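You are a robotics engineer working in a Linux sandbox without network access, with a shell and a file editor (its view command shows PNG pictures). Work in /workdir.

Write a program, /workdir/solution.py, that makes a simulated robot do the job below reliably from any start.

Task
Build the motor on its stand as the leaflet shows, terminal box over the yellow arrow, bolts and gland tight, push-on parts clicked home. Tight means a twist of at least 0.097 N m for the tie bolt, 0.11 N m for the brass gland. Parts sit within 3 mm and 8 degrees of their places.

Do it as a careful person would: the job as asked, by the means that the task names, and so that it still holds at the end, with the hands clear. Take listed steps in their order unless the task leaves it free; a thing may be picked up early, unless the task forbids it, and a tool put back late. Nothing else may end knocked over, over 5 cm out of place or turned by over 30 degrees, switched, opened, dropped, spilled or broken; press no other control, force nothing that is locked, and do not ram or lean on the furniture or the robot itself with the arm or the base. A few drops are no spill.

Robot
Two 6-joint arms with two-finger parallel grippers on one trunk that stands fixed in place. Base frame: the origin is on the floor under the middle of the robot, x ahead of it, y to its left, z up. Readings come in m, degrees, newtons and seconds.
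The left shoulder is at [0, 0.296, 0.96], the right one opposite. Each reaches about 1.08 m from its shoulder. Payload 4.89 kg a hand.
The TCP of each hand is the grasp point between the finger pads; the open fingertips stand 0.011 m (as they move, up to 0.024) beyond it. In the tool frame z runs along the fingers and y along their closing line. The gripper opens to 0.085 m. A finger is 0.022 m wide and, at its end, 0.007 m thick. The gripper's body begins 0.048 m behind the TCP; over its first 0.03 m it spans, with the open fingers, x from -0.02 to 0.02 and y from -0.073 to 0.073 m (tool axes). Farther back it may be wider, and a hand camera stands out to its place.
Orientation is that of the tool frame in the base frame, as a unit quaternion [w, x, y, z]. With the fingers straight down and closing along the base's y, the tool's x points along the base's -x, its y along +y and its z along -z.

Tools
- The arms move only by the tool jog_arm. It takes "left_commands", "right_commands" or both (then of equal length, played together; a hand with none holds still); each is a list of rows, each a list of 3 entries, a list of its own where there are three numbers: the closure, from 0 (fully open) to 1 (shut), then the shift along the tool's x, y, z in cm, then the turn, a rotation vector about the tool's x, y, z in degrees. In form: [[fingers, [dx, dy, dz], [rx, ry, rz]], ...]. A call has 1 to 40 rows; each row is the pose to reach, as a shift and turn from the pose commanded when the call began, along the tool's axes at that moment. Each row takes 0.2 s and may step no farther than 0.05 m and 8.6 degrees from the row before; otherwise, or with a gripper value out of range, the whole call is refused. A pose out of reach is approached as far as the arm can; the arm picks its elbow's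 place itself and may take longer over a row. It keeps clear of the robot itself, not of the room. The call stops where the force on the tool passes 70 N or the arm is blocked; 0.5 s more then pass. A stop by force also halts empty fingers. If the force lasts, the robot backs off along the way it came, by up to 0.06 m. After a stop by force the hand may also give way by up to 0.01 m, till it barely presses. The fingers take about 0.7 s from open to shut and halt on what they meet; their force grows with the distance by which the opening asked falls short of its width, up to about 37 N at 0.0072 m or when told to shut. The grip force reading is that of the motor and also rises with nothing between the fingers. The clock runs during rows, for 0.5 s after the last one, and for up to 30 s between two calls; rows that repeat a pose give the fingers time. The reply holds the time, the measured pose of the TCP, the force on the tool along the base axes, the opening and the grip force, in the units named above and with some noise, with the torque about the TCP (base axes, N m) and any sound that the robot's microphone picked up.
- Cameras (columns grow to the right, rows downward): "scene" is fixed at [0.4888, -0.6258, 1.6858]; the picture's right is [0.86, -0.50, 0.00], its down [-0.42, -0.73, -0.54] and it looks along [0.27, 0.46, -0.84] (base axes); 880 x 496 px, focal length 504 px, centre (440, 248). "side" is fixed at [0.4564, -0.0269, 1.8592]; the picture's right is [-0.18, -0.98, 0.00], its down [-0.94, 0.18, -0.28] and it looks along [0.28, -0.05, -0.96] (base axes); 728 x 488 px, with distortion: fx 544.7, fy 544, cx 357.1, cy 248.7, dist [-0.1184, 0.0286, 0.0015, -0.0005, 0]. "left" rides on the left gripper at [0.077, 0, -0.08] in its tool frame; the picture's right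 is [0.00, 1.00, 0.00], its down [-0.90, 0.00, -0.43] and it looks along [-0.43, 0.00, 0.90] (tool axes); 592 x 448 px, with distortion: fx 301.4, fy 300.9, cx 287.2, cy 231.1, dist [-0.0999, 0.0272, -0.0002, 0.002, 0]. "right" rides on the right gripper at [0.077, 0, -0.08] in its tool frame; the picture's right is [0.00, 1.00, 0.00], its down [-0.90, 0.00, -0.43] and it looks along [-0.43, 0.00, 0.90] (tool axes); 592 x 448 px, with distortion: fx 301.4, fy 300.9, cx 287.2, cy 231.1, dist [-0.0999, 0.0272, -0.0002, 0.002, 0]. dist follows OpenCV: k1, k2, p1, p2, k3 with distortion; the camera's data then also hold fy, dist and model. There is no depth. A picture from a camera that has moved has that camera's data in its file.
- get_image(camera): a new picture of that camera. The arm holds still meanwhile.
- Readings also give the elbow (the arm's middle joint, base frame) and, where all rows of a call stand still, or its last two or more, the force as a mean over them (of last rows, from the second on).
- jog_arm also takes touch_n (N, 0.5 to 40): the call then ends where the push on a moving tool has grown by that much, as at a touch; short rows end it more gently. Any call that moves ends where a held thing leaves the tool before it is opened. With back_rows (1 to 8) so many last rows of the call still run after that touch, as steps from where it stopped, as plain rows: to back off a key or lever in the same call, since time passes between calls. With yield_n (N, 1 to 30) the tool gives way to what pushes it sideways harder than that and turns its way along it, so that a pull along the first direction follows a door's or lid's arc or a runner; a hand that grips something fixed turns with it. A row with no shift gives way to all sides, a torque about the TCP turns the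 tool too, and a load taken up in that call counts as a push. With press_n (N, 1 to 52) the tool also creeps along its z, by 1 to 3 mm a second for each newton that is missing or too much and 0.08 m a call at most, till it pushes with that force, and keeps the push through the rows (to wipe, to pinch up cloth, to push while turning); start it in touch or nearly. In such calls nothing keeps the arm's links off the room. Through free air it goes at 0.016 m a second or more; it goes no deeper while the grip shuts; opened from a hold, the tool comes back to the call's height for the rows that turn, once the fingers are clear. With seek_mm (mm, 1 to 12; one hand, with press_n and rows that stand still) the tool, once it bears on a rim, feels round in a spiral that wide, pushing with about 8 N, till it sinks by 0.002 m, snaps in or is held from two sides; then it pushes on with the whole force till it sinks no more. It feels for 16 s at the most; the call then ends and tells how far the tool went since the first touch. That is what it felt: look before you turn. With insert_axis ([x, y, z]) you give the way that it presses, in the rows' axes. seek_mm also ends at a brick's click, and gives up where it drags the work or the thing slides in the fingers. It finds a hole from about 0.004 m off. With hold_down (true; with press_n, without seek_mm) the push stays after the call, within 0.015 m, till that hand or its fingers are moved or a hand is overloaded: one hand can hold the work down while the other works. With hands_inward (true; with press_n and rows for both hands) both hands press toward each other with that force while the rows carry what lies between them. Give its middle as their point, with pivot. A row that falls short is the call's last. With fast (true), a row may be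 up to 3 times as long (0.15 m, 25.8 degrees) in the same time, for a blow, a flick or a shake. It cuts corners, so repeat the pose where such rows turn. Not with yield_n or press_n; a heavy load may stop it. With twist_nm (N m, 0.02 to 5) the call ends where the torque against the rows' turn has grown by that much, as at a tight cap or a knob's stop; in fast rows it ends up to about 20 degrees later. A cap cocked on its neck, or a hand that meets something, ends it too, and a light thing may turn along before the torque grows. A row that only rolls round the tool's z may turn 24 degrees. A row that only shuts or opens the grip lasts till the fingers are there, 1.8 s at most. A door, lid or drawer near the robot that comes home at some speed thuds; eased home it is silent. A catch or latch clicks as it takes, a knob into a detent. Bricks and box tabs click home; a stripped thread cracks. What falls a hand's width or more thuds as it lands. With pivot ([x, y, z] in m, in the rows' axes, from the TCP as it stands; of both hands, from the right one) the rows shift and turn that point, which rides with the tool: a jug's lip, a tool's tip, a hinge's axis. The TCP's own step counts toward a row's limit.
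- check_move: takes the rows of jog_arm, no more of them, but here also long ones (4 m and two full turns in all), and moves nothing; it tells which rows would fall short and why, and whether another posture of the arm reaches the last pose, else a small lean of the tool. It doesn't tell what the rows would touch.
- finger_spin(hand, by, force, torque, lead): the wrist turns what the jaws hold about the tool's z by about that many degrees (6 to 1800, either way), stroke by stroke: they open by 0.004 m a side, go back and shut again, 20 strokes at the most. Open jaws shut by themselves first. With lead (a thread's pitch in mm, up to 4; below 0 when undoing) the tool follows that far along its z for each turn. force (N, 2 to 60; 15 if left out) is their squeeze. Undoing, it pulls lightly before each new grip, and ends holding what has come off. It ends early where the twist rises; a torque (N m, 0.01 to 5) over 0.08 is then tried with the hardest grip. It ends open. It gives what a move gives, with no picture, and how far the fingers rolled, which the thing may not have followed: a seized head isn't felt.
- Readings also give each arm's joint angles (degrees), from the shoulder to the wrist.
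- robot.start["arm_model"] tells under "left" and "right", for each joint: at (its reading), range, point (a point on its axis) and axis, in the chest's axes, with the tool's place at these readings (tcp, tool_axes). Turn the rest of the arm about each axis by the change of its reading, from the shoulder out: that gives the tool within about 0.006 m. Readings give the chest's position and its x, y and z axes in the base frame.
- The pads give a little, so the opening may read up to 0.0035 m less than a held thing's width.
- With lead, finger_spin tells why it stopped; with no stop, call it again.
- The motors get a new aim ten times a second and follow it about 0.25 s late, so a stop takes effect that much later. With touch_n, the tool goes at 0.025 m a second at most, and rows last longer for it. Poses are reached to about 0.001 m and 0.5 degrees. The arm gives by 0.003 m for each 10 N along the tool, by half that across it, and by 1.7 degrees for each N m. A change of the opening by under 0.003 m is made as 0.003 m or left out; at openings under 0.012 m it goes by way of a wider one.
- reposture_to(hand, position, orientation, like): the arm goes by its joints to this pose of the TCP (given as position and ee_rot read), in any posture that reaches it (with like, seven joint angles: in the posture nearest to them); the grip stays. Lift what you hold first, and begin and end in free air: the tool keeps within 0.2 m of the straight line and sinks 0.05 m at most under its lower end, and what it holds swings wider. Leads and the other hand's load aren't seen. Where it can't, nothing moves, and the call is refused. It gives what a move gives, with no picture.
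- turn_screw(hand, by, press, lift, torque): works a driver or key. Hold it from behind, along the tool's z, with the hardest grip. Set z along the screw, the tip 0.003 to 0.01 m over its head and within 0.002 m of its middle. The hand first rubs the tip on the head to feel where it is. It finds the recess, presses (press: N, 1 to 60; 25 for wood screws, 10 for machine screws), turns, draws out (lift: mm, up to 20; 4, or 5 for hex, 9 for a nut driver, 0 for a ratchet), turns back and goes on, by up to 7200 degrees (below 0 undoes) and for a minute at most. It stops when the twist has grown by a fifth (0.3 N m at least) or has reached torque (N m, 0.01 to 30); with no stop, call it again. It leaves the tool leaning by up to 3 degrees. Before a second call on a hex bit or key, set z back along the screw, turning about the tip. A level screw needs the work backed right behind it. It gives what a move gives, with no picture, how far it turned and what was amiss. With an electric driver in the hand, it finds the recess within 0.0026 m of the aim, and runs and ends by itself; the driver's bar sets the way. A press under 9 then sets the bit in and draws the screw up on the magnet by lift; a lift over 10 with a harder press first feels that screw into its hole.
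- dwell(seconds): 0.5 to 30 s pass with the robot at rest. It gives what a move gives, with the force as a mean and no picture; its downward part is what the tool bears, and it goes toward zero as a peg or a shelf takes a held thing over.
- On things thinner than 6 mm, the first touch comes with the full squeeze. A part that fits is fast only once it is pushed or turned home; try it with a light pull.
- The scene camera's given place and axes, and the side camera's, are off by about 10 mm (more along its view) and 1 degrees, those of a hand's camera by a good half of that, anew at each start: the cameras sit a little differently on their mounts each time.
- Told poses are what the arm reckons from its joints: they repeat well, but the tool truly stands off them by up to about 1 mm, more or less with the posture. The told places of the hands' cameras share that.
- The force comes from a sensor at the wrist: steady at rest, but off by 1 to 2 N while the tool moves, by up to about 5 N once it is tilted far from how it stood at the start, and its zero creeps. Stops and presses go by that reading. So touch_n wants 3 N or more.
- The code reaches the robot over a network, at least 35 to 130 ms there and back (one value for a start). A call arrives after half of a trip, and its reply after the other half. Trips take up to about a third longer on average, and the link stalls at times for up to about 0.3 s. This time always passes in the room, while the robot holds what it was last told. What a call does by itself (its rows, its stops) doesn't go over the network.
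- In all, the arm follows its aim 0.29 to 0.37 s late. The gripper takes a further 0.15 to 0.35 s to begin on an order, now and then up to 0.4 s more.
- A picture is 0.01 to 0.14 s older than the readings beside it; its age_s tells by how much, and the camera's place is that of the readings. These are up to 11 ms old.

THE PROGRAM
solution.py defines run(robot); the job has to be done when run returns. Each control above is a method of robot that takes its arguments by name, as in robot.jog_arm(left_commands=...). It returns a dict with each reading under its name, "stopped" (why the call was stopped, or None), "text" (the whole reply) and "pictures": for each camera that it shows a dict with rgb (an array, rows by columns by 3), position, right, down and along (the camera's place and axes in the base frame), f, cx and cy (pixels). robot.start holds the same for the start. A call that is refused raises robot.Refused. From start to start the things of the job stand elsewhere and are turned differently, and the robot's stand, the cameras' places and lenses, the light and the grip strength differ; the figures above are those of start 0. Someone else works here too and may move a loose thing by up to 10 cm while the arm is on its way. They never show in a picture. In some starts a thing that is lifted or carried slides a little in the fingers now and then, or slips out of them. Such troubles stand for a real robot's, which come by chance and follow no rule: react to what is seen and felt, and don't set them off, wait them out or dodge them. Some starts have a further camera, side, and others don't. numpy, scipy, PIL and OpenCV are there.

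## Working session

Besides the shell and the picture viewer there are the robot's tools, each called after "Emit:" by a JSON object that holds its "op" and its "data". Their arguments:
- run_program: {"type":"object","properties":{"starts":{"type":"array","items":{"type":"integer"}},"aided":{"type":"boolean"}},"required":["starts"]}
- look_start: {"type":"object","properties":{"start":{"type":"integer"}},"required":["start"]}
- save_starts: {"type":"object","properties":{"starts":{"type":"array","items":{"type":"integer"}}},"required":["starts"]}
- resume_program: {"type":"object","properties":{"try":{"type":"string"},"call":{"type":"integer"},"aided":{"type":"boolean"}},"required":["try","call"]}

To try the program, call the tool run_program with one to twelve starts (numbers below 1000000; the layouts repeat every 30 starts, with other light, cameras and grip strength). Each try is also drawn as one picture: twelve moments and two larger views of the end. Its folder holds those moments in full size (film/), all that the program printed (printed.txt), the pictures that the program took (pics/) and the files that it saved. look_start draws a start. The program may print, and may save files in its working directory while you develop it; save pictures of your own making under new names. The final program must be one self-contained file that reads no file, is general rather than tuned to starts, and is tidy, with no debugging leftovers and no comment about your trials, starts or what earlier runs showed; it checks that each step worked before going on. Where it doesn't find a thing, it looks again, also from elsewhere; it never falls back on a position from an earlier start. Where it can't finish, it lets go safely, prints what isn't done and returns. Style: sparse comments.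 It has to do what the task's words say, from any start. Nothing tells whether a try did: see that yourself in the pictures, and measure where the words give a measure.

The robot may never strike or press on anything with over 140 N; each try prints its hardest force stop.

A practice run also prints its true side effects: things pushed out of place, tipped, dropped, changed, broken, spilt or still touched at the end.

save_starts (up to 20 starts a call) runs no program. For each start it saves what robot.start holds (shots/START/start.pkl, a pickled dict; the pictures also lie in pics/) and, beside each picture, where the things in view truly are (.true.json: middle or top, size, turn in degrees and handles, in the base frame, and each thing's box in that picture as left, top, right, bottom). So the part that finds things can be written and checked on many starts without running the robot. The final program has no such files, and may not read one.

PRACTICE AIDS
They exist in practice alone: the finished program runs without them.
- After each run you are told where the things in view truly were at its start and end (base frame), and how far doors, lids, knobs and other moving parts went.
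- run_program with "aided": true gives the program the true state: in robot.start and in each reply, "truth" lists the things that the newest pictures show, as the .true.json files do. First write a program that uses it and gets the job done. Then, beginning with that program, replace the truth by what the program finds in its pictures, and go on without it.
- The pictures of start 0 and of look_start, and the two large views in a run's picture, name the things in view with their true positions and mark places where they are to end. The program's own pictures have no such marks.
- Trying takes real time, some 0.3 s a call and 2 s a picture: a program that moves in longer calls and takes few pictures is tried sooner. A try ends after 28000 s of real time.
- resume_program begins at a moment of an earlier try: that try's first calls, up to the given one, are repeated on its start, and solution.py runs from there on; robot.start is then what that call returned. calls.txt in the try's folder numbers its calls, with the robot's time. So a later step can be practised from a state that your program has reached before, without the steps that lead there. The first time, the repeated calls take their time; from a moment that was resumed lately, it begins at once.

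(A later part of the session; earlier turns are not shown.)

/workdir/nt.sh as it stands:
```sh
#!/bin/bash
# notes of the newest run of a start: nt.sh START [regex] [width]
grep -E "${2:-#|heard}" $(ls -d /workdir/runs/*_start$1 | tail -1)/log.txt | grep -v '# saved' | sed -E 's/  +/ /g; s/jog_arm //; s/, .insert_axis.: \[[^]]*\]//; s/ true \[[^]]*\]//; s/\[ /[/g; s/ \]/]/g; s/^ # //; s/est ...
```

```bash
cd /workdir; ls runs/026_start11 runs/026_start11/film; cat runs/026_start11/printed.txt; ./nt.sh 11 'wrench|screwed|spin|crack' 220
```

```text
runs/026_start11:
big.npz
calls.txt
film
film.png
log.txt
pics
printed.txt
records.pkl
solution.py
state105.pkl
state134.pkl
state163.pkl
state192.pkl
state220.pkl
state252.pkl
state324.pkl
state396.pkl
state452.pkl
state528.pkl
state561.pkl
state588.pkl
state679.pkl
state723.pkl
state768.pkl
state78.pkl
state814.pkl
state853.pkl
state891.pkl

runs/026_start11/film:
00_0s.png
01_84s.png
02_145s.png
03_203s.png
04_317s.png
05_494s.png
06_846s.png
07_1139s.png
08_1451s.png
09_1742s.png
10_2162s.png
11_2561s.png
The motor is built.
spin first bolt left 0.49 lean 0.0 roll -15.2
288 659s finger_spin l {'hand': 'left', 'by': 720, 'torque': 0.1, 'lead': 1.0} p [856.3 64.8 891.3] F [1.2 -0.2 -0.1] o 22.3 g 0 fingers rolled: 720.0 | strokes: 6
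289 711s finger_spin l {'hand': 'left', 'by': 720, 'torque': 0.1, 'lead': 1.0} p [855.8 64.5 889.2] F [0.9 -0.4 0.1] o 22.3 g 0 fingers rolled: 720.0 | strokes: 6
290 762s finger_spin l {'hand': 'left', 'by': 720, 'torque': 0.1, 'lead': 1.0} p [855.7 64.7 886.9] F [0.9 -0.7 0.2] o 22.3 g 0 fingers rolled: 720.0 | strokes: 6
291 777s finger_spin l {'hand': 'left', 'by': 720, 'torque': 0.1, 'lead': 1.0} p [855.9 64.6 887.1] F [0.4 -0.4 0.3] o 22.8 g 0 the twist at the wrist rose to the torque asked for fingers rolled: 28.0 | strokes: 2
wrench 2 14.9 0.08 [-0.3 0.3 0.7] 0/0 yaw 0.0/-110.0 [45. 144.]
wrench 3 14.9 0.11 [-0.6 0.7 0.] 0/0 yaw 0.0/-118.0 [45. 144.]
wrench 4 14.9 0.08 [-0.2 0.4 -0.1] 0/0 yaw 0.0/-118.0 [45. 144.]
wrench 5 14.4 -0.01 [-0.2 0.2 0.3] 0/0 yaw 0.0/-118.0 [45. 144.]
wrench 6 13.7 -0.07 [-0.5 0.3 0.3] 0/0 yaw 0.0/-118.0 [45. 144.]
wrench 7 13.2 0.15 [-0.5 0.2 -0.1] 0/0 yaw 0.0/-119.0 [45. 144.]
wrench 2 13.2 0.2 [-0.4 -0.4 0.4] 0/0 yaw 0.0/-126.0 [45. 144.]
wrench 3 13.7 0.21 [0.1 -0.6 0.1] 0/0 yaw 0.0/-133.0 [45. 144.]
wrench 4 14.4 0.19 [-0.3 -0.5 0.1] 0/0 yaw 0.0/-134.0 [45. 144.]
screwed True 44.53 e [0.1 0.8 0.] tilt 0.0/0 yaw 28.1/-134.0 [45. 144.]
spin second bolt left 0.17 lean 0.0 roll -11.56
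360 963s finger_spin l {'hand': 'left', 'by': 720, 'torque': 0.1, 'lead': 1.0} p [784.6 135.6 891.8] F [0.1 -1. -0.2] o 22.3 g 0 fingers rolled: 720.0 | strokes: 6
361 1014s finger_spin l {'hand': 'left', 'by': 720, 'torque': 0.1, 'lead': 1.0} p [785.2 135.8 889.1] F [0.2 -1.3 0.3] o 22.3 g 0 fingers rolled: 720.0 | strokes: 6
362 1066s finger_spin l {'hand': 'left', 'by': 720, 'torque': 0.1, 'lead': 1.0} p [785.5 135.6 887.1] F [0.1 -1. 0.] o 22.8 g 0 fingers rolled: 720.0 | strokes: 6
363 1079s finger_spin l {'hand': 'left', 'by': 720, 'torque': 0.1, 'lead': 1.0} p [785.3 135.6 887.2] F [-0.1 -1. 0.] o 19.9 g 0 the twist at the wrist rose to the torque asked for fingers rolled: 16.0 | strokes: 2
wrench 2 14.4 -0.01 [-0.1 -0.3 0.2] 0/0 yaw 0.0/-147.0 [45. 144.]
wrench 3 13.7 -0.09 [-0.4 0.2 0.] 0/0 yaw 0.0/-147.0 [45. 144.]
wrench 4 12.7 0.06 [-0.3 0.1 -0.2] 0/0 yaw 0.0/-150.0 [45. 144.]
wrench 5 13.2 0.12 [-0.4 0.1 0.2] 0/0 yaw 0.0/-159.0 [45. 144.]
wrench 6 13.2 0.14 [-0.7 0.1 0.3] 0/0 yaw 0.0/-168.0 [45. 144.]
wrench 7 13.2 0.22 [0.2 -0.1 -0.1] 0/0 yaw 0.0/-176.0 [45. 144.]
wrench 2 13.9 0.25 [-0.2 1. 0.3] .0/0 yaw 0.0/179.0 [45. 144.]
wrench 3 14.9 0.19 [0.5 0.8 0.4] .0/0 yaw 0.0/179.0 [45. 144.]
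screwed True 43.96 e [-0.1 -0. -0.5] tilt 0.0/0 yaw 29.5/179.0 [45. 144.]
spin third bolt left 0.34 lean 0.0 roll -70.56
431 1254s finger_spin l {'hand': 'left', 'by': 720, 'torque': 0.1, 'lead': 1.0} p [855.5 135.4 891.3] F [-0.2 -0.5 -0.1] o 22.3 g 0 fingers rolled: 720.0 | strokes: 5
432 1304s finger_spin l {'hand': 'left', 'by': 720, 'torque': 0.1, 'lead': 1.0} p [855.6 135.6 889.1] F [-0.1 -0.7 0.] o 22.3 g 0 fingers rolled: 720.0 | strokes: 5
433 1354s finger_spin l {'hand': 'left', 'by': 720, 'torque': 0.1, 'lead': 1.0} p [856.2 135.9 887.7] F [-0.4 -0.8 -0.3] o 22.3 g 0 fingers rolled: 720.0 | strokes: 5
434 1377s finger_spin l {'hand': 'left', 'by': 720, 'torque': 0.1, 'lead': 1.0} p [856.1 135.8 887.4] F [0.6 -0.7 0.2] o 22.8 g 0 the twist at the wrist rose to the torque asked for fingers rolled: 42.0 | strokes: 3
wrench 2 13.9 0.18 [0.1 -0.7 -0.3] 0/0 yaw 0.0/-121.0 [45. 144.]
wrench 3 14.4 0.19 [0.3 0.1 -0.3] 0/0 yaw 0.0/-125.0 [45. 144.]
wrench 4 14.9 0.11 [0.5 -0.1 -0.1] 0/0 yaw 0.0/-126.0 [45. 144.]
screwed True 44.62 e [-0.5 0.4 0.1] tilt 0.0/0 yaw 90.2/-126.0 [45. 144.]
spin fourth bolt left 0.33 lean 0.0 roll -76.59
491 1550s finger_spin l {'hand': 'left', 'by': 720, 'torque': 0.1, 'lead': 1.0} p [784.9 64.2 892.4] F [0.9 -0.6 -0.1] o 22.3 g 0 fingers rolled: 720.0 | strokes: 5
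492 1600s finger_spin l {'hand': 'left', 'by': 720, 'torque': 0.1, 'lead': 1.0} p [785.4 64.7 891.1] F [0.4 -0.6 0.1] o 22.3 g 0 fingers rolled: 720.0 | strokes: 5
493 1649s finger_spin l {'hand': 'left', 'by': 720, 'torque': 0.1, 'lead': 1.0} p [785.1 64. 889.4] F [0.7 -0.4 -0.3] o 22.3 g 0 fingers rolled: 720.0 | strokes: 5
494 1663s finger_spin l {'hand': 'left', 'by': 720, 'torque': 0.1, 'lead': 1.0} p [785.3 64.4 889.3] F [0.4 -0.8 -0.2] o 22.1 g 0 the twist at the wrist rose to the torque asked for fingers rolled: 29.0 | strokes: 2
wrench 2 14.4 0.13 [0.7 0.3 0.3] .0/0 yaw 0.0/-57.0 [45. 144.]
wrench 3 14.9 0.18 [0.5 0.2 0.2] .0/0 yaw 0.0/-61.0 [45. 144.]
wrench 4 14.9 0.09 [0.4 0.4 0.2] .0/0 yaw 0.0/-62.0 [45. 144.]
wrench 5 14.9 0.03 [1.4 1.1 0.2] .0/0 yaw 0.0/-62.0 [45. 144.]
wrench 6 13.9 -0.06 [0.5 0.9 0.1] .0/0 yaw 0.0/-62.0 [45. 144.]
wrench 7 13.2 -0.03 [0.8 0.2 0.4] .0/0 yaw 0.0/-62.0 [45. 144.]
wrench 2 13.7 0.26 [0.7 -0.2 -0.4] .0/0 yaw 0.0/-66.0 [45. 144.]
wrench 3 13.9 0.2 [0.4 -0.4 -0.2] .0/0 yaw 0.0/-71.0 [45. 144.]
wrench 4 14.9 0.16 [0.7 0.1 -0.1] .0/0 yaw 0.0/-71.0 [45. 144.]
screwed True 43.96 e [0.1 0.2 -0.5] tilt 0.0/0 yaw 90.7/-71.0 [45. 144.]
spin gland right 7.37 lean 0.0 roll -79.09
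644 2017s finger_spin r {'hand': 'right', 'by': 720, 'torque': 0.1, 'lead': 1.5} p [739.2 57.3 855.4] F [-2. 0.1 0.4] o 29.5 g 0 fingers rolled: 720.0 | strokes: 5
645 2053s finger_spin r {'hand': 'right', 'by': 720, 'torque': 0.1, 'lead': 1.5} p [739.1 57.6 853.7] F [-1.3 0.7 0.8] o 29.5 g 0 the twist at the wrist rose to the torque asked for fingers rolled: 356.0 | strokes: 4
wrench 2 22.1 0.19 [-2.4 -0.6 -1.5] .0/0 yaw 0.0/171.0 [87. 118.]
wrench 3 22.8 0.3 [0.3 0. -0.5] .0/0 yaw 0.0/169.0 [87. 118.]
wrench 4 22.8 0.17 [0.3 -0.2 -1.7] .0/0 yaw 0.0/169.0 [87. 118.]
wrench 5 22.3 0.01 [0.6 -0.4 -1.1] .0/0 yaw 0.0/170.0 [87. 118.]
wrench 6 20.9 -0.17 [1.4 -0.3 -1.1] .0/0 yaw 0.0/170.0 [87. 118.]
wrench 7 20.4 0.54 [0.5 0.1 -1.4] .0/0 yaw 0.0/169.0 [87. 118.]
wrench 2 22.1 0.45 [-3.7 -0.2 1.] .0/0 yaw 0.0/169.0 [87. 118.]
screwed True 85.96 e [0.8 1.3 -1.5] tilt 0.0/0 yaw 150.6/169.0 [87. 118.]
```

```bash
cd /workdir; ./nt.sh 2 'wrench|screwed|spin|crack|TROUBLE' 200 | tail -150 | head -110
```

```text
wrench 6 14.8 0.04 [-2.8 -1.6 0.6] .0/0 yaw 0.0/163.0 [48. 147.]
wrench 7 14.8 0.04 [-0.3 0.1 -0.2] .0/0 yaw 0.0/153.0 [48. 147.]
wrench 2 14.8 0.03 [-0.5 -0.6 -0.1] .0/0 yaw 0.0/143.0 [48. 147.]
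wrench 3 14.8 0.03 [0. -0.1 -0.2] .0/0 yaw 0.0/133.0 [48. 147.]
wrench 4 14.8 0.03 [0.1 0.9 0.1] .0/0 yaw 0.0/123.0 [48. 147.]
wrench 5 14.8 0.05 [-0.6 -0.3 0.] .0/0 yaw 0.0/113.0 [48. 147.]
wrench 6 14.8 0.05 [-0.5 -1.4 0.] .0/0 yaw 0.0/103.0 [48. 147.]
wrench 7 14.8 0.06 [-0.8 -1.3 0.5] 0.0/0 yaw 0.0/93.0 [47. 146.]
wrench 2 14.8 0.02 [-0.2 1.2 0.2] 0.0/0 yaw 0.0/83.0 [47. 146.]
wrench 3 14.8 0.04 [0.2 0.1 0.2] 0.0/0 yaw 0.0/73.0 [47. 146.]
wrench 4 14.8 0.03 [-0.1 0.1 0.6] 0.0/0 yaw 0.0/63.0 [47. 146.]
wrench 5 14.8 0.03 [0. 0. 0.3] 0.0/0 yaw 0.0/54.0 [47. 146.]
wrench 6 14.8 0.04 [-2.9 -1.2 0.6] 0.0/0 yaw 0.0/43.0 [47. 146.]
wrench 7 14.8 0.07 [-0.1 0.6 0.6] 0.0/0 yaw 0.0/34.0 [47. 146.]
wrench 2 14.8 0.02 [-3. -1.3 0.2] 0.0/0 yaw 0.0/24.0 [47. 146.]
wrench 3 14.8 0.04 [0.4 0.3 0.3] 0.0/0 yaw 0.0/14.0 [47. 146.]
wrench 4 14.8 0.01 [0.7 0.9 0.5] 0.0/0 yaw 0.0/4.0 [47. 146.]
wrench 5 14.8 0.04 [1.3 0.1 0.2] 0.0/0 yaw 0.0/-6.0 [47. 146.]
wrench 6 14.8 0.05 [1.3 -0.6 0.7] .0/0 yaw 0.0/-17.0 [47. 146.]
wrench 7 14.8 0.06 [-2.2 1.7 0.2] .0/0 yaw 0.0/-27.0 [47. 146.]
wrench 2 14.8 0.04 [-0.2 -1.7 0.5] .0/0 yaw 0.0/-36.0 [47. 146.]
wrench 3 14.8 0.03 [-2.8 -1.8 0.1] .0/0 yaw 0.0/-46.0 [47. 146.]
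wrench 4 14.8 0.03 [0. -0.1 0.5] .0/0 yaw 0.0/-56.0 [47. 146.]
wrench 5 14.8 0.07 [0.3 -0.9 0.3] .0/0 yaw 0.0/-66.0 [47. 146.]
wrench 6 14.8 0.04 [0.3 -0.8 0.3] .0/0 yaw 0.0/-76.0 [47. 146.]
wrench 7 14.8 0.05 [-0.1 -1.1 -0.2] .0/0 yaw 0.0/-86.0 [47. 146.]
wrench 2 14.8 0.03 [0.1 -0.5 0.2] .0/0 yaw 0.0/-96.0 [47. 146.]
wrench 3 14.8 0.03 [-0.4 1. 0.2] 0/0 yaw 0.0/-105.0 [47. 146.]
wrench 4 14.8 0.04 [0.1 1.4 0.4] 0/0 yaw 0.0/-116.0 [47. 146.]
wrench 5 14.8 0.04 [0.3 0.8 0.2] 0/0 yaw 0.0/-125.0 [47. 146.]
wrench 6 14.8 0.03 [0.1 -0.7 0.7] 0/0 yaw 0.0/-136.0 [47. 146.]
wrench 7 14.8 0.03 [0.6 -0.1 0.] 0/0 yaw 0.0/-145.0 [47. 146.]
wrench 2 14.8 0.02 [-1. 0.1 -0.1] 0/0 yaw 0.0/-155.0 [47. 146.]
wrench 3 14.8 0.02 [0.1 -0.2 -0.1] 0/0 yaw 0.0/-165.0 [47. 146.]
wrench 4 14.8 0.05 [0.1 0.4 0.] 0/0 yaw 0.0/-175.0 [47. 146.]
wrench 5 14.8 0.05 [-0.5 -0.5 0.2] .0/0 yaw 0.0/175.0 [47. 146.]
wrench 6 14.8 0.06 [0.1 -0.5 -0.1] .0/0 yaw 0.0/165.0 [47. 146.]
wrench 7 14.8 0.05 [0.4 -0.2 -0.3] .0/0 yaw 0.0/155.0 [47. 146.]
wrench 2 14.8 0.02 [-2.4 -2.9 0.2] .0/0 yaw 0.0/145.0 [47. 146.]
wrench 3 14.8 0.02 [-0.1 0.2 0.1] .0/0 yaw 0.0/135.0 [47. 146.]
wrench 4 14.8 0.02 [-0.2 0.1 0.1] .0/0 yaw 0.0/125.0 [47. 146.]
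wrench 5 14.8 0.03 [0.4 0.5 0.7] .0/0 yaw 0.0/115.0 [47. 146.]
wrench 6 14.8 0.05 [0.1 -0.2 0.5] .0/0 yaw 0.0/105.0 [47. 146.]
wrench 7 14.8 0.07 [0.4 -0.4 0.5] 0.0/0 yaw 0.0/95.0 [46. 145.]
wrench 2 14.8 0.02 [0.2 0.2 -0.6] 0.0/0 yaw 0.0/85.0 [46. 145.]
wrench 3 14.8 0.03 [-0.2 0. -0.6] 0.0/0 yaw 0.0/75.0 [46. 145.]
wrench 4 14.8 0.03 [1. 0.5 -0.7] 0.0/0 yaw 0.0/65.0 [46. 145.]
wrench 5 14.8 0.05 [0. -0.2 0.1] 0.0/0 yaw 0.0/55.0 [46. 145.]
wrench 6 14.8 0.04 [0.1 -0.7 0.] 0.0/0 yaw 0.0/45.0 [46. 145.]
wrench 7 14.8 0.03 [0.9 0.1 -0.3] 0.0/0 yaw 0.0/36.0 [46. 145.]
wrench 2 14.8 -0.01 [0.2 1.3 2.5] 0.0/0 yaw 0.0/26.0 [46. 145.]
wrench 3 14.8 0.0 [0.7 0.9 0.4] 0.0/0 yaw 0.0/16.0 [46. 145.]
wrench 4 14.8 0.04 [0.9 1.1 0.1] 0.0/0 yaw 0.0/6.0 [46. 145.]
wrench 5 14.8 0.03 [-2.1 -1. 0.2] 0.0/0 yaw 0.0/-4.0 [46. 145.]
wrench 6 14.8 0.05 [-0.4 -0.1 -0.1] .0/0 yaw 0.0/-14.0 [46. 145.]
wrench 7 14.8 0.05 [0.8 -0.1 0.3] .0/0 yaw 0.0/-24.0 [46. 145.]
wrench 2 14.8 0.03 [0. 0. 0.] .0/0 yaw 0.0/-34.0 [46. 145.]
wrench 3 14.8 -0.01 [-0.4 -0.5 0.2] .0/0 yaw 0.0/-44.0 [46. 145.]
wrench 4 14.8 0.04 [-0.4 -0.5 0.9] .0/0 yaw 0.0/-54.0 [46. 145.]
wrench 5 14.8 0.04 [0.4 0.3 0.4] .0/0 yaw 0.0/-64.0 [46. 145.]
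wrench 6 14.8 0.01 [-2.1 -1.3 0.2] .0/0 yaw 0.0/-74.0 [46. 145.]
wrench 7 14.8 0.04 [0.3 0. 0.8] .0/0 yaw 0.0/-84.0 [46. 145.]
wrench 2 14.8 0.04 [-0.9 -0.4 0.5] .0/0 yaw 0.0/-94.0 [46. 145.]
wrench 3 14.8 0.05 [-0.3 -0.2 -0.2] 0/0 yaw 0.0/-104.0 [46. 145.]
wrench 4 14.8 0.05 [0.2 0.6 -0.3] 0/0 yaw 0.0/-114.0 [46. 145.]
wrench 5 14.8 0.06 [0.3 0.1 -0.3] 0/0 yaw 0.0/-124.0 [46. 145.]
wrench 6 14.8 0.05 [0.5 -0.2 -0.3] 0/0 yaw 0.0/-134.0 [46. 145.]
wrench 7 14.8 0.05 [-0.3 -1.3 0.7] 0/0 yaw 0.0/-144.0 [46. 145.]
wrench 2 14.8 0.02 [-3.1 -1.6 0.3] 0/0 yaw 0.0/-153.0 [46. 145.]
wrench 3 14.8 0.03 [-0.4 0.9 0.2] 0/0 yaw 0.0/-163.0 [46. 145.]
wrench 4 14.8 0.02 [0.2 1.3 0.2] 0/0 yaw 0.0/-173.0 [46. 145.]
wrench 5 14.8 0.04 [1. 1. 0.8] .0/0 yaw 0.0/177.0 [46. 145.]
wrench 6 14.8 0.03 [0.6 -0.6 0.5] .0/0 yaw 0.0/167.0 [46. 145.]
wrench 7 14.8 0.05 [0.7 -0.5 0.2] .0/0 yaw 0.0/157.0 [46. 145.]
wrench 2 14.8 0.02 [0. 0.2 0.5] .0/0 yaw 0.0/147.0 [46. 145.]
wrench 3 14.8 0.03 [-0.4 -0.6 0.3] .0/0 yaw 0.0/137.0 [46. 145.]
wrench 4 14.8 0.03 [-0.6 0.9 -0.2] .0/0 yaw 0.0/127.0 [46. 145.]
wrench 5 14.8 0.06 [-0.4 -0.5 0.3] .0/0 yaw 0.0/118.0 [46. 145.]
wrench 6 14.8 0.04 [0.5 -0.2 0.3] .0/0 yaw 0.0/107.0 [46. 145.]
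wrench 7 14.8 0.06 [-0.2 -0.7 0.6] 0.0/0 yaw 0.0/98.0 [45. 144.]
wrench 2 14.8 0.02 [-3.2 -0.5 -0.2] 0.0/0 yaw 0.0/88.0 [45. 144.]
wrench 3 14.8 0.03 [0.4 0. 0.] 0.0/0 yaw 0.0/78.0 [45. 144.]
wrench 4 14.8 0.03 [0.4 0. -0.4] 0.0/0 yaw 0.0/68.0 [45. 144.]
wrench 5 14.8 0.04 [-2.7 -1.2 0.7] 0.0/0 yaw 0.0/58.0 [45. 144.]
wrench 6 14.8 0.06 [-0.2 -0.5 0.] 0.0/0 yaw 0.0/48.0 [45. 144.]
wrench 7 14.8 0.06 [1. 0. 0.5] 0.0/0 yaw 0.0/38.0 [45. 144.]
wrench 2 14.8 0.02 [-0.6 -0.1 -0.1] 0.0/0 yaw 0.0/28.0 [45. 144.]
wrench 3 14.8 0.02 [-0.3 -0.3 0.1] 0.0/0 yaw 0.0/18.0 [45. 144.]
wrench 4 14.8 0.04 [0. -0.4 -0.2] 0.0/0 yaw 0.0/8.0 [45. 144.]
wrench 5 14.8 0.05 [-0.1 0.3 -0.2] 0.0/0 yaw 0.0/-1.0 [45. 144.]
wrench 6 14.8 0.05 [0.1 -0.3 -0.2] .0/0 yaw 0.0/-12.0 [45. 144.]
wrench 7 14.8 0.05 [0.1 -0.5 -0.1] .0/0 yaw 0.0/-21.0 [45. 144.]
wrench 2 14.8 0.02 [-1.3 -0.3 0.2] .0/0 yaw 0.0/-32.0 [45. 144.]
wrench 3 14.8 0.03 [-0.9 0.3 -0.6] .0/0 yaw 0.0/-41.0 [45. 144.]
wrench 4 14.8 0.03 [-0.2 0.5 -0.8] .0/0 yaw 0.0/-51.0 [45. 144.]
wrench 5 14.8 0.06 [-0.5 -0.3 -0.2] .0/0 yaw 0.0/-61.0 [45. 144.]
wrench 6 14.8 0.06 [-0.2 -0.2 -0.4] .0/0 yaw 0.0/-71.0 [45. 144.]
wrench 7 14.8 0.06 [-0.4 0. -0.5] .0/0 yaw 0.0/-81.0 [45. 144.]
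wrench 2 14.5 0.0 [0.2 0.5 0.] .0/0 yaw 0.0/-86.0 [45. 144.]
wrench 3 13.3 0.03 [0. 0.4 -0.1] .0/0 yaw 0.0/-81.0 [45. 144.]
wrench 4 12.8 0.06 [-3.8 0. -0.6] .0/0 yaw 0.0/-90.0 [45. 144.]
wrench 5 12.8 0.08 [2. -2.2 -0.2] 0/0 yaw 0.0/-100.0 [45. 144.]
wrench 6 13.3 0.14 [-0.7 -0.9 0.1] 0/0 yaw 0.0/-109.0 [45. 144.]
wrench 7 13.3 0.17 [0.4 -0.2 -0.5] 0/0 yaw 0.0/-118.0 [45. 144.]
wrench 2 13.3 0.25 [-0.5 -1. -0.7] 0/0 yaw 0.0/-126.0 [45. 144.]
wrench 3 13.6 0.26 [1.7 -2.3 -0.1] 0/0 yaw 0.0/-133.0 [45. 144.]
wrench 4 14.5 0.21 [-0.1 -2. -0.5] 0/0 yaw 0.0/-133.0 [45. 144.]
screwed True 59.8 e [-0.3 -0.9 15.3] tilt 0.0/0 yaw 89.6/-133.0 [45. 144.]
TROUBLE the first bolt is not tight
spin first bolt left 42.07 lean 10.0 roll -18.11
```

```bash
cd /workdir; for s in 2 19 6; do echo == $s; ./nt.sh $s 'screwed|# spin|crack|TROUBLE' 200 ; done; grep -n -B12 -A3 'screwed' runs/026_start2/log.txt | head -40 | cut -c1-220
```

```text
== 2
TROUBLE the rotor does not go in
spin first bolt left 42.13 lean 10.0 roll -18.07
screwed True 59.8 e [-0.3 -0.9 15.3] tilt 0.0/0 yaw 89.6/-133.0 [45. 144.]
TROUBLE the first bolt is not tight
spin first bolt left 42.07 lean 10.0 roll -18.11
TROUBLE the fingers did not close on the hexagon
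spin first bolt left 42.07 lean 10.0 roll -18.11
screwed True 55.0 e [-1.1 -1.4 10.5] tilt 0.0/0 yaw 106.2/-137.0 [45. 144.]
TROUBLE the first bolt is not tight
spin first bolt left 42.09 lean 10.0 roll -18.11
screwed True 52.9 e [-0.9 -0.4 8.4] tilt 0.0/0 yaw 103.8/-138.0 [45. 144.]
TROUBLE the first bolt is not tight
spin first bolt left 42.12 lean 10.0 roll -18.11
screwed True 52.5 e [-0.7 -0.5 8.] tilt 0.0/0 yaw 102.0/-140.0 [45. 144.]
TROUBLE the first bolt is not tight
spin first bolt left 42.14 lean 10.0 roll -18.11
screwed True 52.6 e [-0.5 -0.5 8.1] tilt 0.0/0 yaw 101.5/-140.0 [45. 144.]
TROUBLE the first bolt is not tight
spin first bolt left 42.12 lean 10.0 roll -18.12
screwed True 52.7 e [-0.7 -0.6 8.2] tilt 0.0/0 yaw 99.7/-141.0 [45. 144.]
TROUBLE the first bolt is not tight
spin first bolt left 42.11 lean 10.0 roll -18.12
screwed True 53.3 e [-0.8 -0.5 8.8] tilt 0.0/0 yaw 100.3/-142.0 [45. 144.]
TROUBLE the first bolt is not tight
== 19
spin first bolt left 34.95 lean 4.0 roll -11.48
screwed True 57.9 e [0.2 0.8 13.4] tilt 0.0/0 yaw 29.4/-133.0 [45. 144.]
TROUBLE the first bolt is not tight
spin first bolt left 34.94 lean 4.0 roll -11.48
screwed True 52.8 e [0. 0.9 8.3] tilt 0.0/0 yaw 49.2/-134.0 [45. 144.]
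TROUBLE the first bolt is not tight
spin first bolt left 34.95 lean 4.0 roll -11.47
screwed True 53.2 e [0.2 -0.1 8.7] tilt 0.0/0 yaw 46.8/-134.0 [45. 144.]
TROUBLE the first bolt is not tight
spin first bolt left 34.95 lean 4.0 roll -11.47
screwed True 50.8 e [0.2 -0.1 6.3] tilt 0.0/0 yaw 46.7/-135.0 [45. 144.]
TROUBLE the first bolt is not tight
spin first bolt left 34.95 lean 4.0 roll -11.48
screwed True 53.0 e [0.1 -0.1 8.5] tilt 0.0/0 yaw 45.0/-136.0 [45. 144.]
TROUBLE the first bolt is not tight
spin first bolt left 34.95 lean 4.0 roll -11.48
screwed True 50.5 e [0.1 -0.1 6.] tilt 0.0/0 yaw 45.8/-137.0 [45. 144.]
TROUBLE the first bolt is not tight
spin first bolt left 34.95 lean 4.0 roll -11.48
screwed True 52.3 e [0.2 -0.2 7.8] tilt 0.0/0 yaw 44.7/-137.0 [45. 144.]
TROUBLE the first bolt is not tight
spin first bolt left 34.94 lean 4.0 roll -11.48
screwed True 52.3 e [-0.1 -0.2 7.8] tilt 0.0/0 yaw 44.8/-138.0 [45. 144.]
TROUBLE the first bolt is not tight
== 6
spin first bolt left 0.47 lean 0.0 roll -15.19
screwed True 54.53 e [0.3 0.2 10.] tilt 0.0/0 yaw 149.9/-72.0 [45. 144.]
TROUBLE the first bolt is not tight
spin first bolt left 0.47 lean 0.0 roll -15.17
screwed True 49.83 e [0.3 0.5 5.3] tilt 0.0/0 yaw 168.2/-73.0 [45. 144.]
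TROUBLE the first bolt is not tight
spin first bolt left 0.48 lean 0.0 roll -15.17
screwed True 50.12 e [0.7 0.5 5.6] tilt 0.0/0 yaw 166.8/-74.0 [45. 144.]
TROUBLE the first bolt is not tight
spin first bolt left 0.48 lean 0.0 roll -15.17
screwed True 48.32 e [0.8 1.5 3.8] tilt 0.0/0 yaw 166.9/-75.0 [45. 144.]
TROUBLE the first bolt is not tight
spin first bolt left 0.48 lean 0.0 roll -15.16
screwed True 49.23 e [0.8 0.5 4.7] tilt 0.0/0 yaw 165.5/-76.0 [45. 144.]
TROUBLE the first bolt is not tight
spin first bolt left 0.48 lean 0.0 roll -15.17
screwed True 45.44 e [0.8 1.4 0.9] tilt 0.0/0 yaw 165.2/-76.0 [45. 144.]
spin second bolt left 0.17 lean 0.0 roll -11.48
screwed True 46.76 e [-0. 0.1 2.3] tilt 0.0/0 yaw 29.7/-179.0 [45. 144.]
spin third bolt left 0.34 lean 0.0 roll -70.51
screwed True 44.12 e [-0.1 1. -0.4] tilt 0.0/0 yaw 89.3/-124.0 [45. 144.]
TROUBLE there is no way to move the fourth bolt
TROUBLE there is no way to move the fourth bolt
TROUBLE there is no way to move the fourth bolt
TROUBLE there is no way to move the fourth bolt
TROUBLE there is no way to move the fourth bolt
TROUBLE there is no way to move the fourth bolt
TROUBLE there is no way to move the fourth bolt
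TROUBLE there is no way to move the fourth bolt
1242-   # wrench 4 14.5 0.21 [-0.1 -2.  -0.5] 0/0 yaw 0.0/-133.0 true [906.  15. 819.] [ 45. 144.]
1243-831 1717s jog_arm l 1  p [901.9  16.5 888. ] F [-1.6  0.2  1.3] o 22.0 g 0  
1244-832 1718s jog_arm l 2  p [901.9  16.5 887.9] F [-1.5  0.   1.2] o 22.0 g 0  
1245-833 1720s jog_arm l 7  p [901.9  14.  887.7] F [-1.   0.7  1. ] o 22.0 g 0  
1246-834 1722s jog_arm l 6  p [901.7  13.9 912.9] F [-1.4  0.6 -0.4] o 22.0 g 0  
1247-835 1724s jog_arm l 4  p [901.8  13.8 928.8] F [-1.1  1.   0.9] o 22.0 g 0  
1248-836 1726s jog_arm l 8  p [904.9  14.7 920.8] F [-1.5  0.2  1. ] o 0.0 g 29  
1249-837 1729s jog_arm l 9  p [905.5  13.7 920. ] F [-1.5  0.1  1.6] o 0.0 g 29  
1250-838 1732s jog_arm l 9  p [906.2  14.4 920.8] F [-1.5  0.3  1.6] o 0.0 g 29  
1251-839 1734s jog_arm l 9  p [905.2  13.5 920.6] F [-1.9  0.   1.1] o 0.0 g 29  
1252-840 1737s jog_arm l 9  p [905.6  14.4 921.3] F [-2.   0.2  1.4] o 0.0 g 29  
1253-841 1740s jog_arm l 14 {'press_n': 5, 'insert_axis': [0.27, 0.0, 0.96]} p [905.5  14.4 909.8] F [-2.   0.   1.7] o 0.0 g 29  
1254:   # screwed True 59.8 est-true [-0.3 -0.9 15.3] tilt 0.0/0 yaw 89.6/-133.0 true [906.  15. 819.] [ 45. 144.]
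1255-842 1742s jog_arm l 6  p [905.3  14.4 935.1] F [-1.6  0.3  0.4] o 0.0 g 30  
1256-   # TROUBLE the first bolt is not tight
1257-843 1745s jog_arm l 8  p [866.5  16.  945.6] F [-0.2  0.3  0.3] o 0.0 g 29  
--
1298-   # wrench 4 14.5 0.26 [0.3 1.  0.1] 0/0 yaw 0.0/-137.0 true [906.  15. 819.] [ 45. 144.]
1299-875 1803s jog_arm l 1  p [901.3  16.  888.4] F [-1.4  0.5  1.3] o 21.5 g 0  
1300-876 1805s jog_arm l 2  p [901.3  16.  888.4] F [-1.5  0.5  1.6] o 21.5 g 0  
1301-877 1807s jog_arm l 7  p [900.8  13.6 888.9] F [-1.5  0.7  0.8] o 21.5 g 0  
1302-878 1809s jog_arm l 6  p [900.6  13.7 913.9] F [-1.1  0.6  0.2] o 21.5 g 0  
1303-879 1811s jog_arm l 4  p [900.7  13.6 929. ] F [-1.6  0.6  0.6] o 21.5 g 0  
1304-880 1814s jog_arm l 10  p [905.2  13.8 916.1] F [-1.7  0.4  1.4] o 0.0 g 30  
1305-881 1816s jog_arm l 9  p [904.4  13.4 915.7] F [-1.4  0.   0.9] o 0.0 g 30  
1306-882 1819s jog_arm l 9  p [904.8  13.7 915.2] F [-2.   0.5  1.5] o 0.0 g 30  
1307-883 1821s jog_arm l 9  p [904.1  13.7 915.8] F [-1.5  0.4  1.6] o 0.0 g 30  
1308-884 1824s jog_arm l 9  p [905.2  12.8 916.1] F [-1.2  0.7  1.5] o 0.0 g 30  
1309-885 1828s jog_arm l 14 {'press_n': 5, 'insert_axis': [0.27, -0.01, 0.96]} p [905.1  12.9 905. ] F [-1.   0.5  1.8] o 0.0 g 30  
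1310:   # screwed True 55.0 est-true [-1.1 -1.4 10.5] tilt 0.0/0 yaw 106.2/-137.0 true [906.  15. 819.] [ 45. 144.]
1311-886 1830s jog_arm l 6  p [905.6  13.2 930.1] F [-1.8  0.   0.8] o 0.0 g 30  
1312-   # TROUBLE the first bolt is not tight
1313-887 1832s jog_arm l 6  p [866.   16.2 945.9] F [-0.6  0.3  0.5] o 0.0 g 30  
--
1336-   # wrench 5 14.8 0.22 [ 0.4 -0.7 -0.3] 0/0 yaw 0.0/-138.0 true [906.  14. 819.] [ 45. 144.]
1337-904 1862s jog_arm l 1  p [902.4  16.4 887.5] F [-1.8  0.4  0.9] o 21.2 g 0  
1338-905 1864s jog_arm l 2  p [902.4  16.4 887.4] F [-1.7  0.2  0.8] o 21.2 g 0  
1339-906 1866s jog_arm l 8  p [900.2  14.1 888.1] F [-1.6  1.2  0.8] o 21.2 g 0  
1340-907 1868s jog_arm l 6  p [900.3  14.  913.3] F [-1.2  0.8  1.2] o 21.2 g 0  
1341-908 1870s jog_arm l 4  p [900.3  13.9 938.6] F [-1.2  0.5  0.5] o 21.2 g 0  
```

```bash
cd /workdir; ./nt.sh 6 '#' 230 | grep -v wrench | tail -60
```

```text
confirm second bolt 0.91 pics 88,89 e [0.2 0.2 0.5] tilt 1.1/0 yaw 152.9/-88.0 [10. 109.]
tidied second bolt e [-0.7 0.1 0.5] tilt 0.0/0 yaw 152.9/-88.0 [10. 109.]
plan second bolt right 5.61 lean 22 width 13 8.0 8.0 direct [785.5 136.5 776.]
held 0.97 0.85 0.39 0.67 0.53 0.66 0.68 0.45 0.31 0.26
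grip second bolt 0.97 turned 0.23 [0.2 0. 0.] pics 90 e [-0.2 0.2 0.2] tilt 0.2/0 yaw 92.8/-88.0 [74. 173.]
held 0.91 0.86 0.59 0.63 0.40 0.68 0.52 0.22 0.13 0.14
grip second bolt 0.91 turned 0.64 [-0.7 -0.1 -0.2] pics 92 e [-0.4 0.7 -0.1] tilt 0.8/1 yaw 29.1/-152.0 [154. 253.]
guide shield 0.71 676.92 [-0.3 -0.9 0.] pics 91,92 e [-0.7 -0. -0.2] tilt 0.0/0 yaw -0.7/-91.0 [118. 144.]
felt 0.32
axis 0.92 0.84 0.85 0.42 0.37 0.07 0.08 0.17 0.13 0.16 0.10 0.19 0.04
seated second bolt 0.92 [-1.1 -0.8 0.] pics 93,94 e [-0.3 0.7 0.5] tilt 0.4/0 yaw 29.7/-152.0 [51. 150.]
spin second bolt left 0.17 lean 0.0 roll -11.48
screwed True 46.76 e [-0. 0.1 2.3] tilt 0.0/0 yaw 29.7/-179.0 [45. 144.]
DONE 9
plan third bolt right 6.81 lean 22 width 13 8.0 4.0 direct [856.2 136. 776.]
confirm third bolt 0.92 pics 95,96 e [1.8 -0.2 0.3] tilt 2.1/0 yaw 92.0/-88.0 [10. 109.]
tidied third bolt e [-0.2 -0.1 0.5] tilt 0.0/0 yaw 92.0/-88.0 [10. 109.]
plan third bolt right 6.85 lean 22 width 13 8.0 4.0 direct [856.2 136. 776.]
held 0.92 0.86 0.31 0.49 0.58 0.58 0.68 0.38 0.29 0.19
grip third bolt 0.92 turned 0.88 [0.9 -0.1 0.] pics 97 e [-0.2 0.1 -0.5] tilt 0.9/0 yaw 91.9/-88.0 [75. 174.]
held 0.85 0.82 0.18 0.34 0.12 0.17 0.66 0.34 0.08 0.10
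grip third bolt 0.85 turned 0.95 [-0.7 -0.2 0.3] pics 99 e [-0.5 0.4 0.2] tilt 1.3/1 yaw 89.5/-91.0 [155. 255.]
guide shield 0.73 719.18 [-0.5 -0.5 0.] pics 98,99 e [0.1 0.3 -0.2] tilt 0.0/0 yaw 0.1/-91.0 [118. 144.]
felt 0.33
axis 0.53 0.54 0.54 0.09 -0.17 -0.06 -0.06 -0.05 -0.03 0.23 0.18 0.16 0.23
seated third bolt 0.54 [-0.6 0.1 -0.7] pics 100,101 e [2.7 1.9 -0.1] tilt 3.0/0 yaw 89.3/-90.0 [51. 150.]
spin third bolt left 0.34 lean 0.0 roll -70.51
screwed True 44.12 e [-0.1 1. -0.4] tilt 0.0/0 yaw 89.3/-124.0 [45. 144.]
DONE 10
plan fourth bolt right 0.63 lean 8 width 13 8.0 8.0 direct [785. 65.8 776.]
confirm fourth bolt 0.67 pics 102,103 e [13.7 42.8 -40.3] tilt 90.2/0 yaw 1.4/-88.0 [10. 109.]
tidied fourth bolt e [14.1 42.7 -42.6] tilt 90.0/0 yaw 1.4/-88.0 [10. 109.]
plan fourth bolt left inf lean 90 width 13 8.0 8.0 direct [785. 65.8 776.]
TROUBLE there is no way to move the fourth bolt
confirm capacitor 1.13 pics 104,105,106 e [-0.5 0. 0.4] tilt 89.5/90 yaw 87.6/87.0 [-6. 36.]
tidied capacitor e [-0.4 -0. 0.] tilt 90.0/90 yaw 87.6/87.0 [-6. 36.]
search fourth bolt 0.73 pics 104,105,106 e [-14.8 103.8 -42.4] tilt 93.2/0 yaw 2.4/-88.0 [10. 109.]
plan fourth bolt left inf lean 93 width 13 8.0 8.0 direct [785. 65.8 776.]
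TROUBLE there is no way to move the fourth bolt
confirm collar 1.03 pics 107,108,109 no truth
tidied collar no truth
search fourth bolt 0.8 pics 107,108,109 e [-38.8 -41.8 -86.1] tilt 85.8/0 yaw 87.8/-76.0 [45. 144.]
plan fourth bolt left inf lean 86 width 13 8.0 8.0 direct [785. 65.8 776.]
TROUBLE there is no way to move the fourth bolt
search fourth bolt 0.97 pics 110,111,112 e [-23.8 -13.7 -34.] tilt 178.9/0 yaw -44.1/-76.0 [45. 144.]
plan fourth bolt left inf lean 180 width 13 8.0 8.0 direct [785. 65.8 776.]
TROUBLE there is no way to move the fourth bolt
search fourth bolt 0.78 pics 113,114,115 e [-4.1 -2.3 -77.2] tilt 90.9/0 yaw 49.3/-124.0 [45. 144.]
plan fourth bolt left inf lean 90 width 13 8.0 8.0 direct [785. 65.8 776.]
TROUBLE there is no way to move the fourth bolt
search fourth bolt 0.82 pics 116,117,118 e [2.7 25.3 -32.7] tilt 13.6/0 yaw 58.4/-76.0 [45. 144.]
plan fourth bolt left inf lean 14 width 13 8.0 8.0 direct [785. 65.8 776.]
TROUBLE there is no way to move the fourth bolt
search fourth bolt 0.69 pics 119,120,121 e [-80.9 -90.7 -83.7] tilt 90.6/0 yaw -88.2/-76.0 [45. 144.]
plan fourth bolt left inf lean 90 width 13 8.0 8.0 direct [785. 65.8 776.]
TROUBLE there is no way to move the fourth bolt
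search fourth bolt 1.0 pics 122,123,124 e [42.8 -4.7 -82.8] tilt 81.7/0 yaw -33.5/-124.0 [45. 144.]
plan fourth bolt left inf lean 82 width 13 8.0 8.0 direct [785. 65.8 776.]
TROUBLE there is no way to move the fourth bolt
cpu 178 real 1858
```

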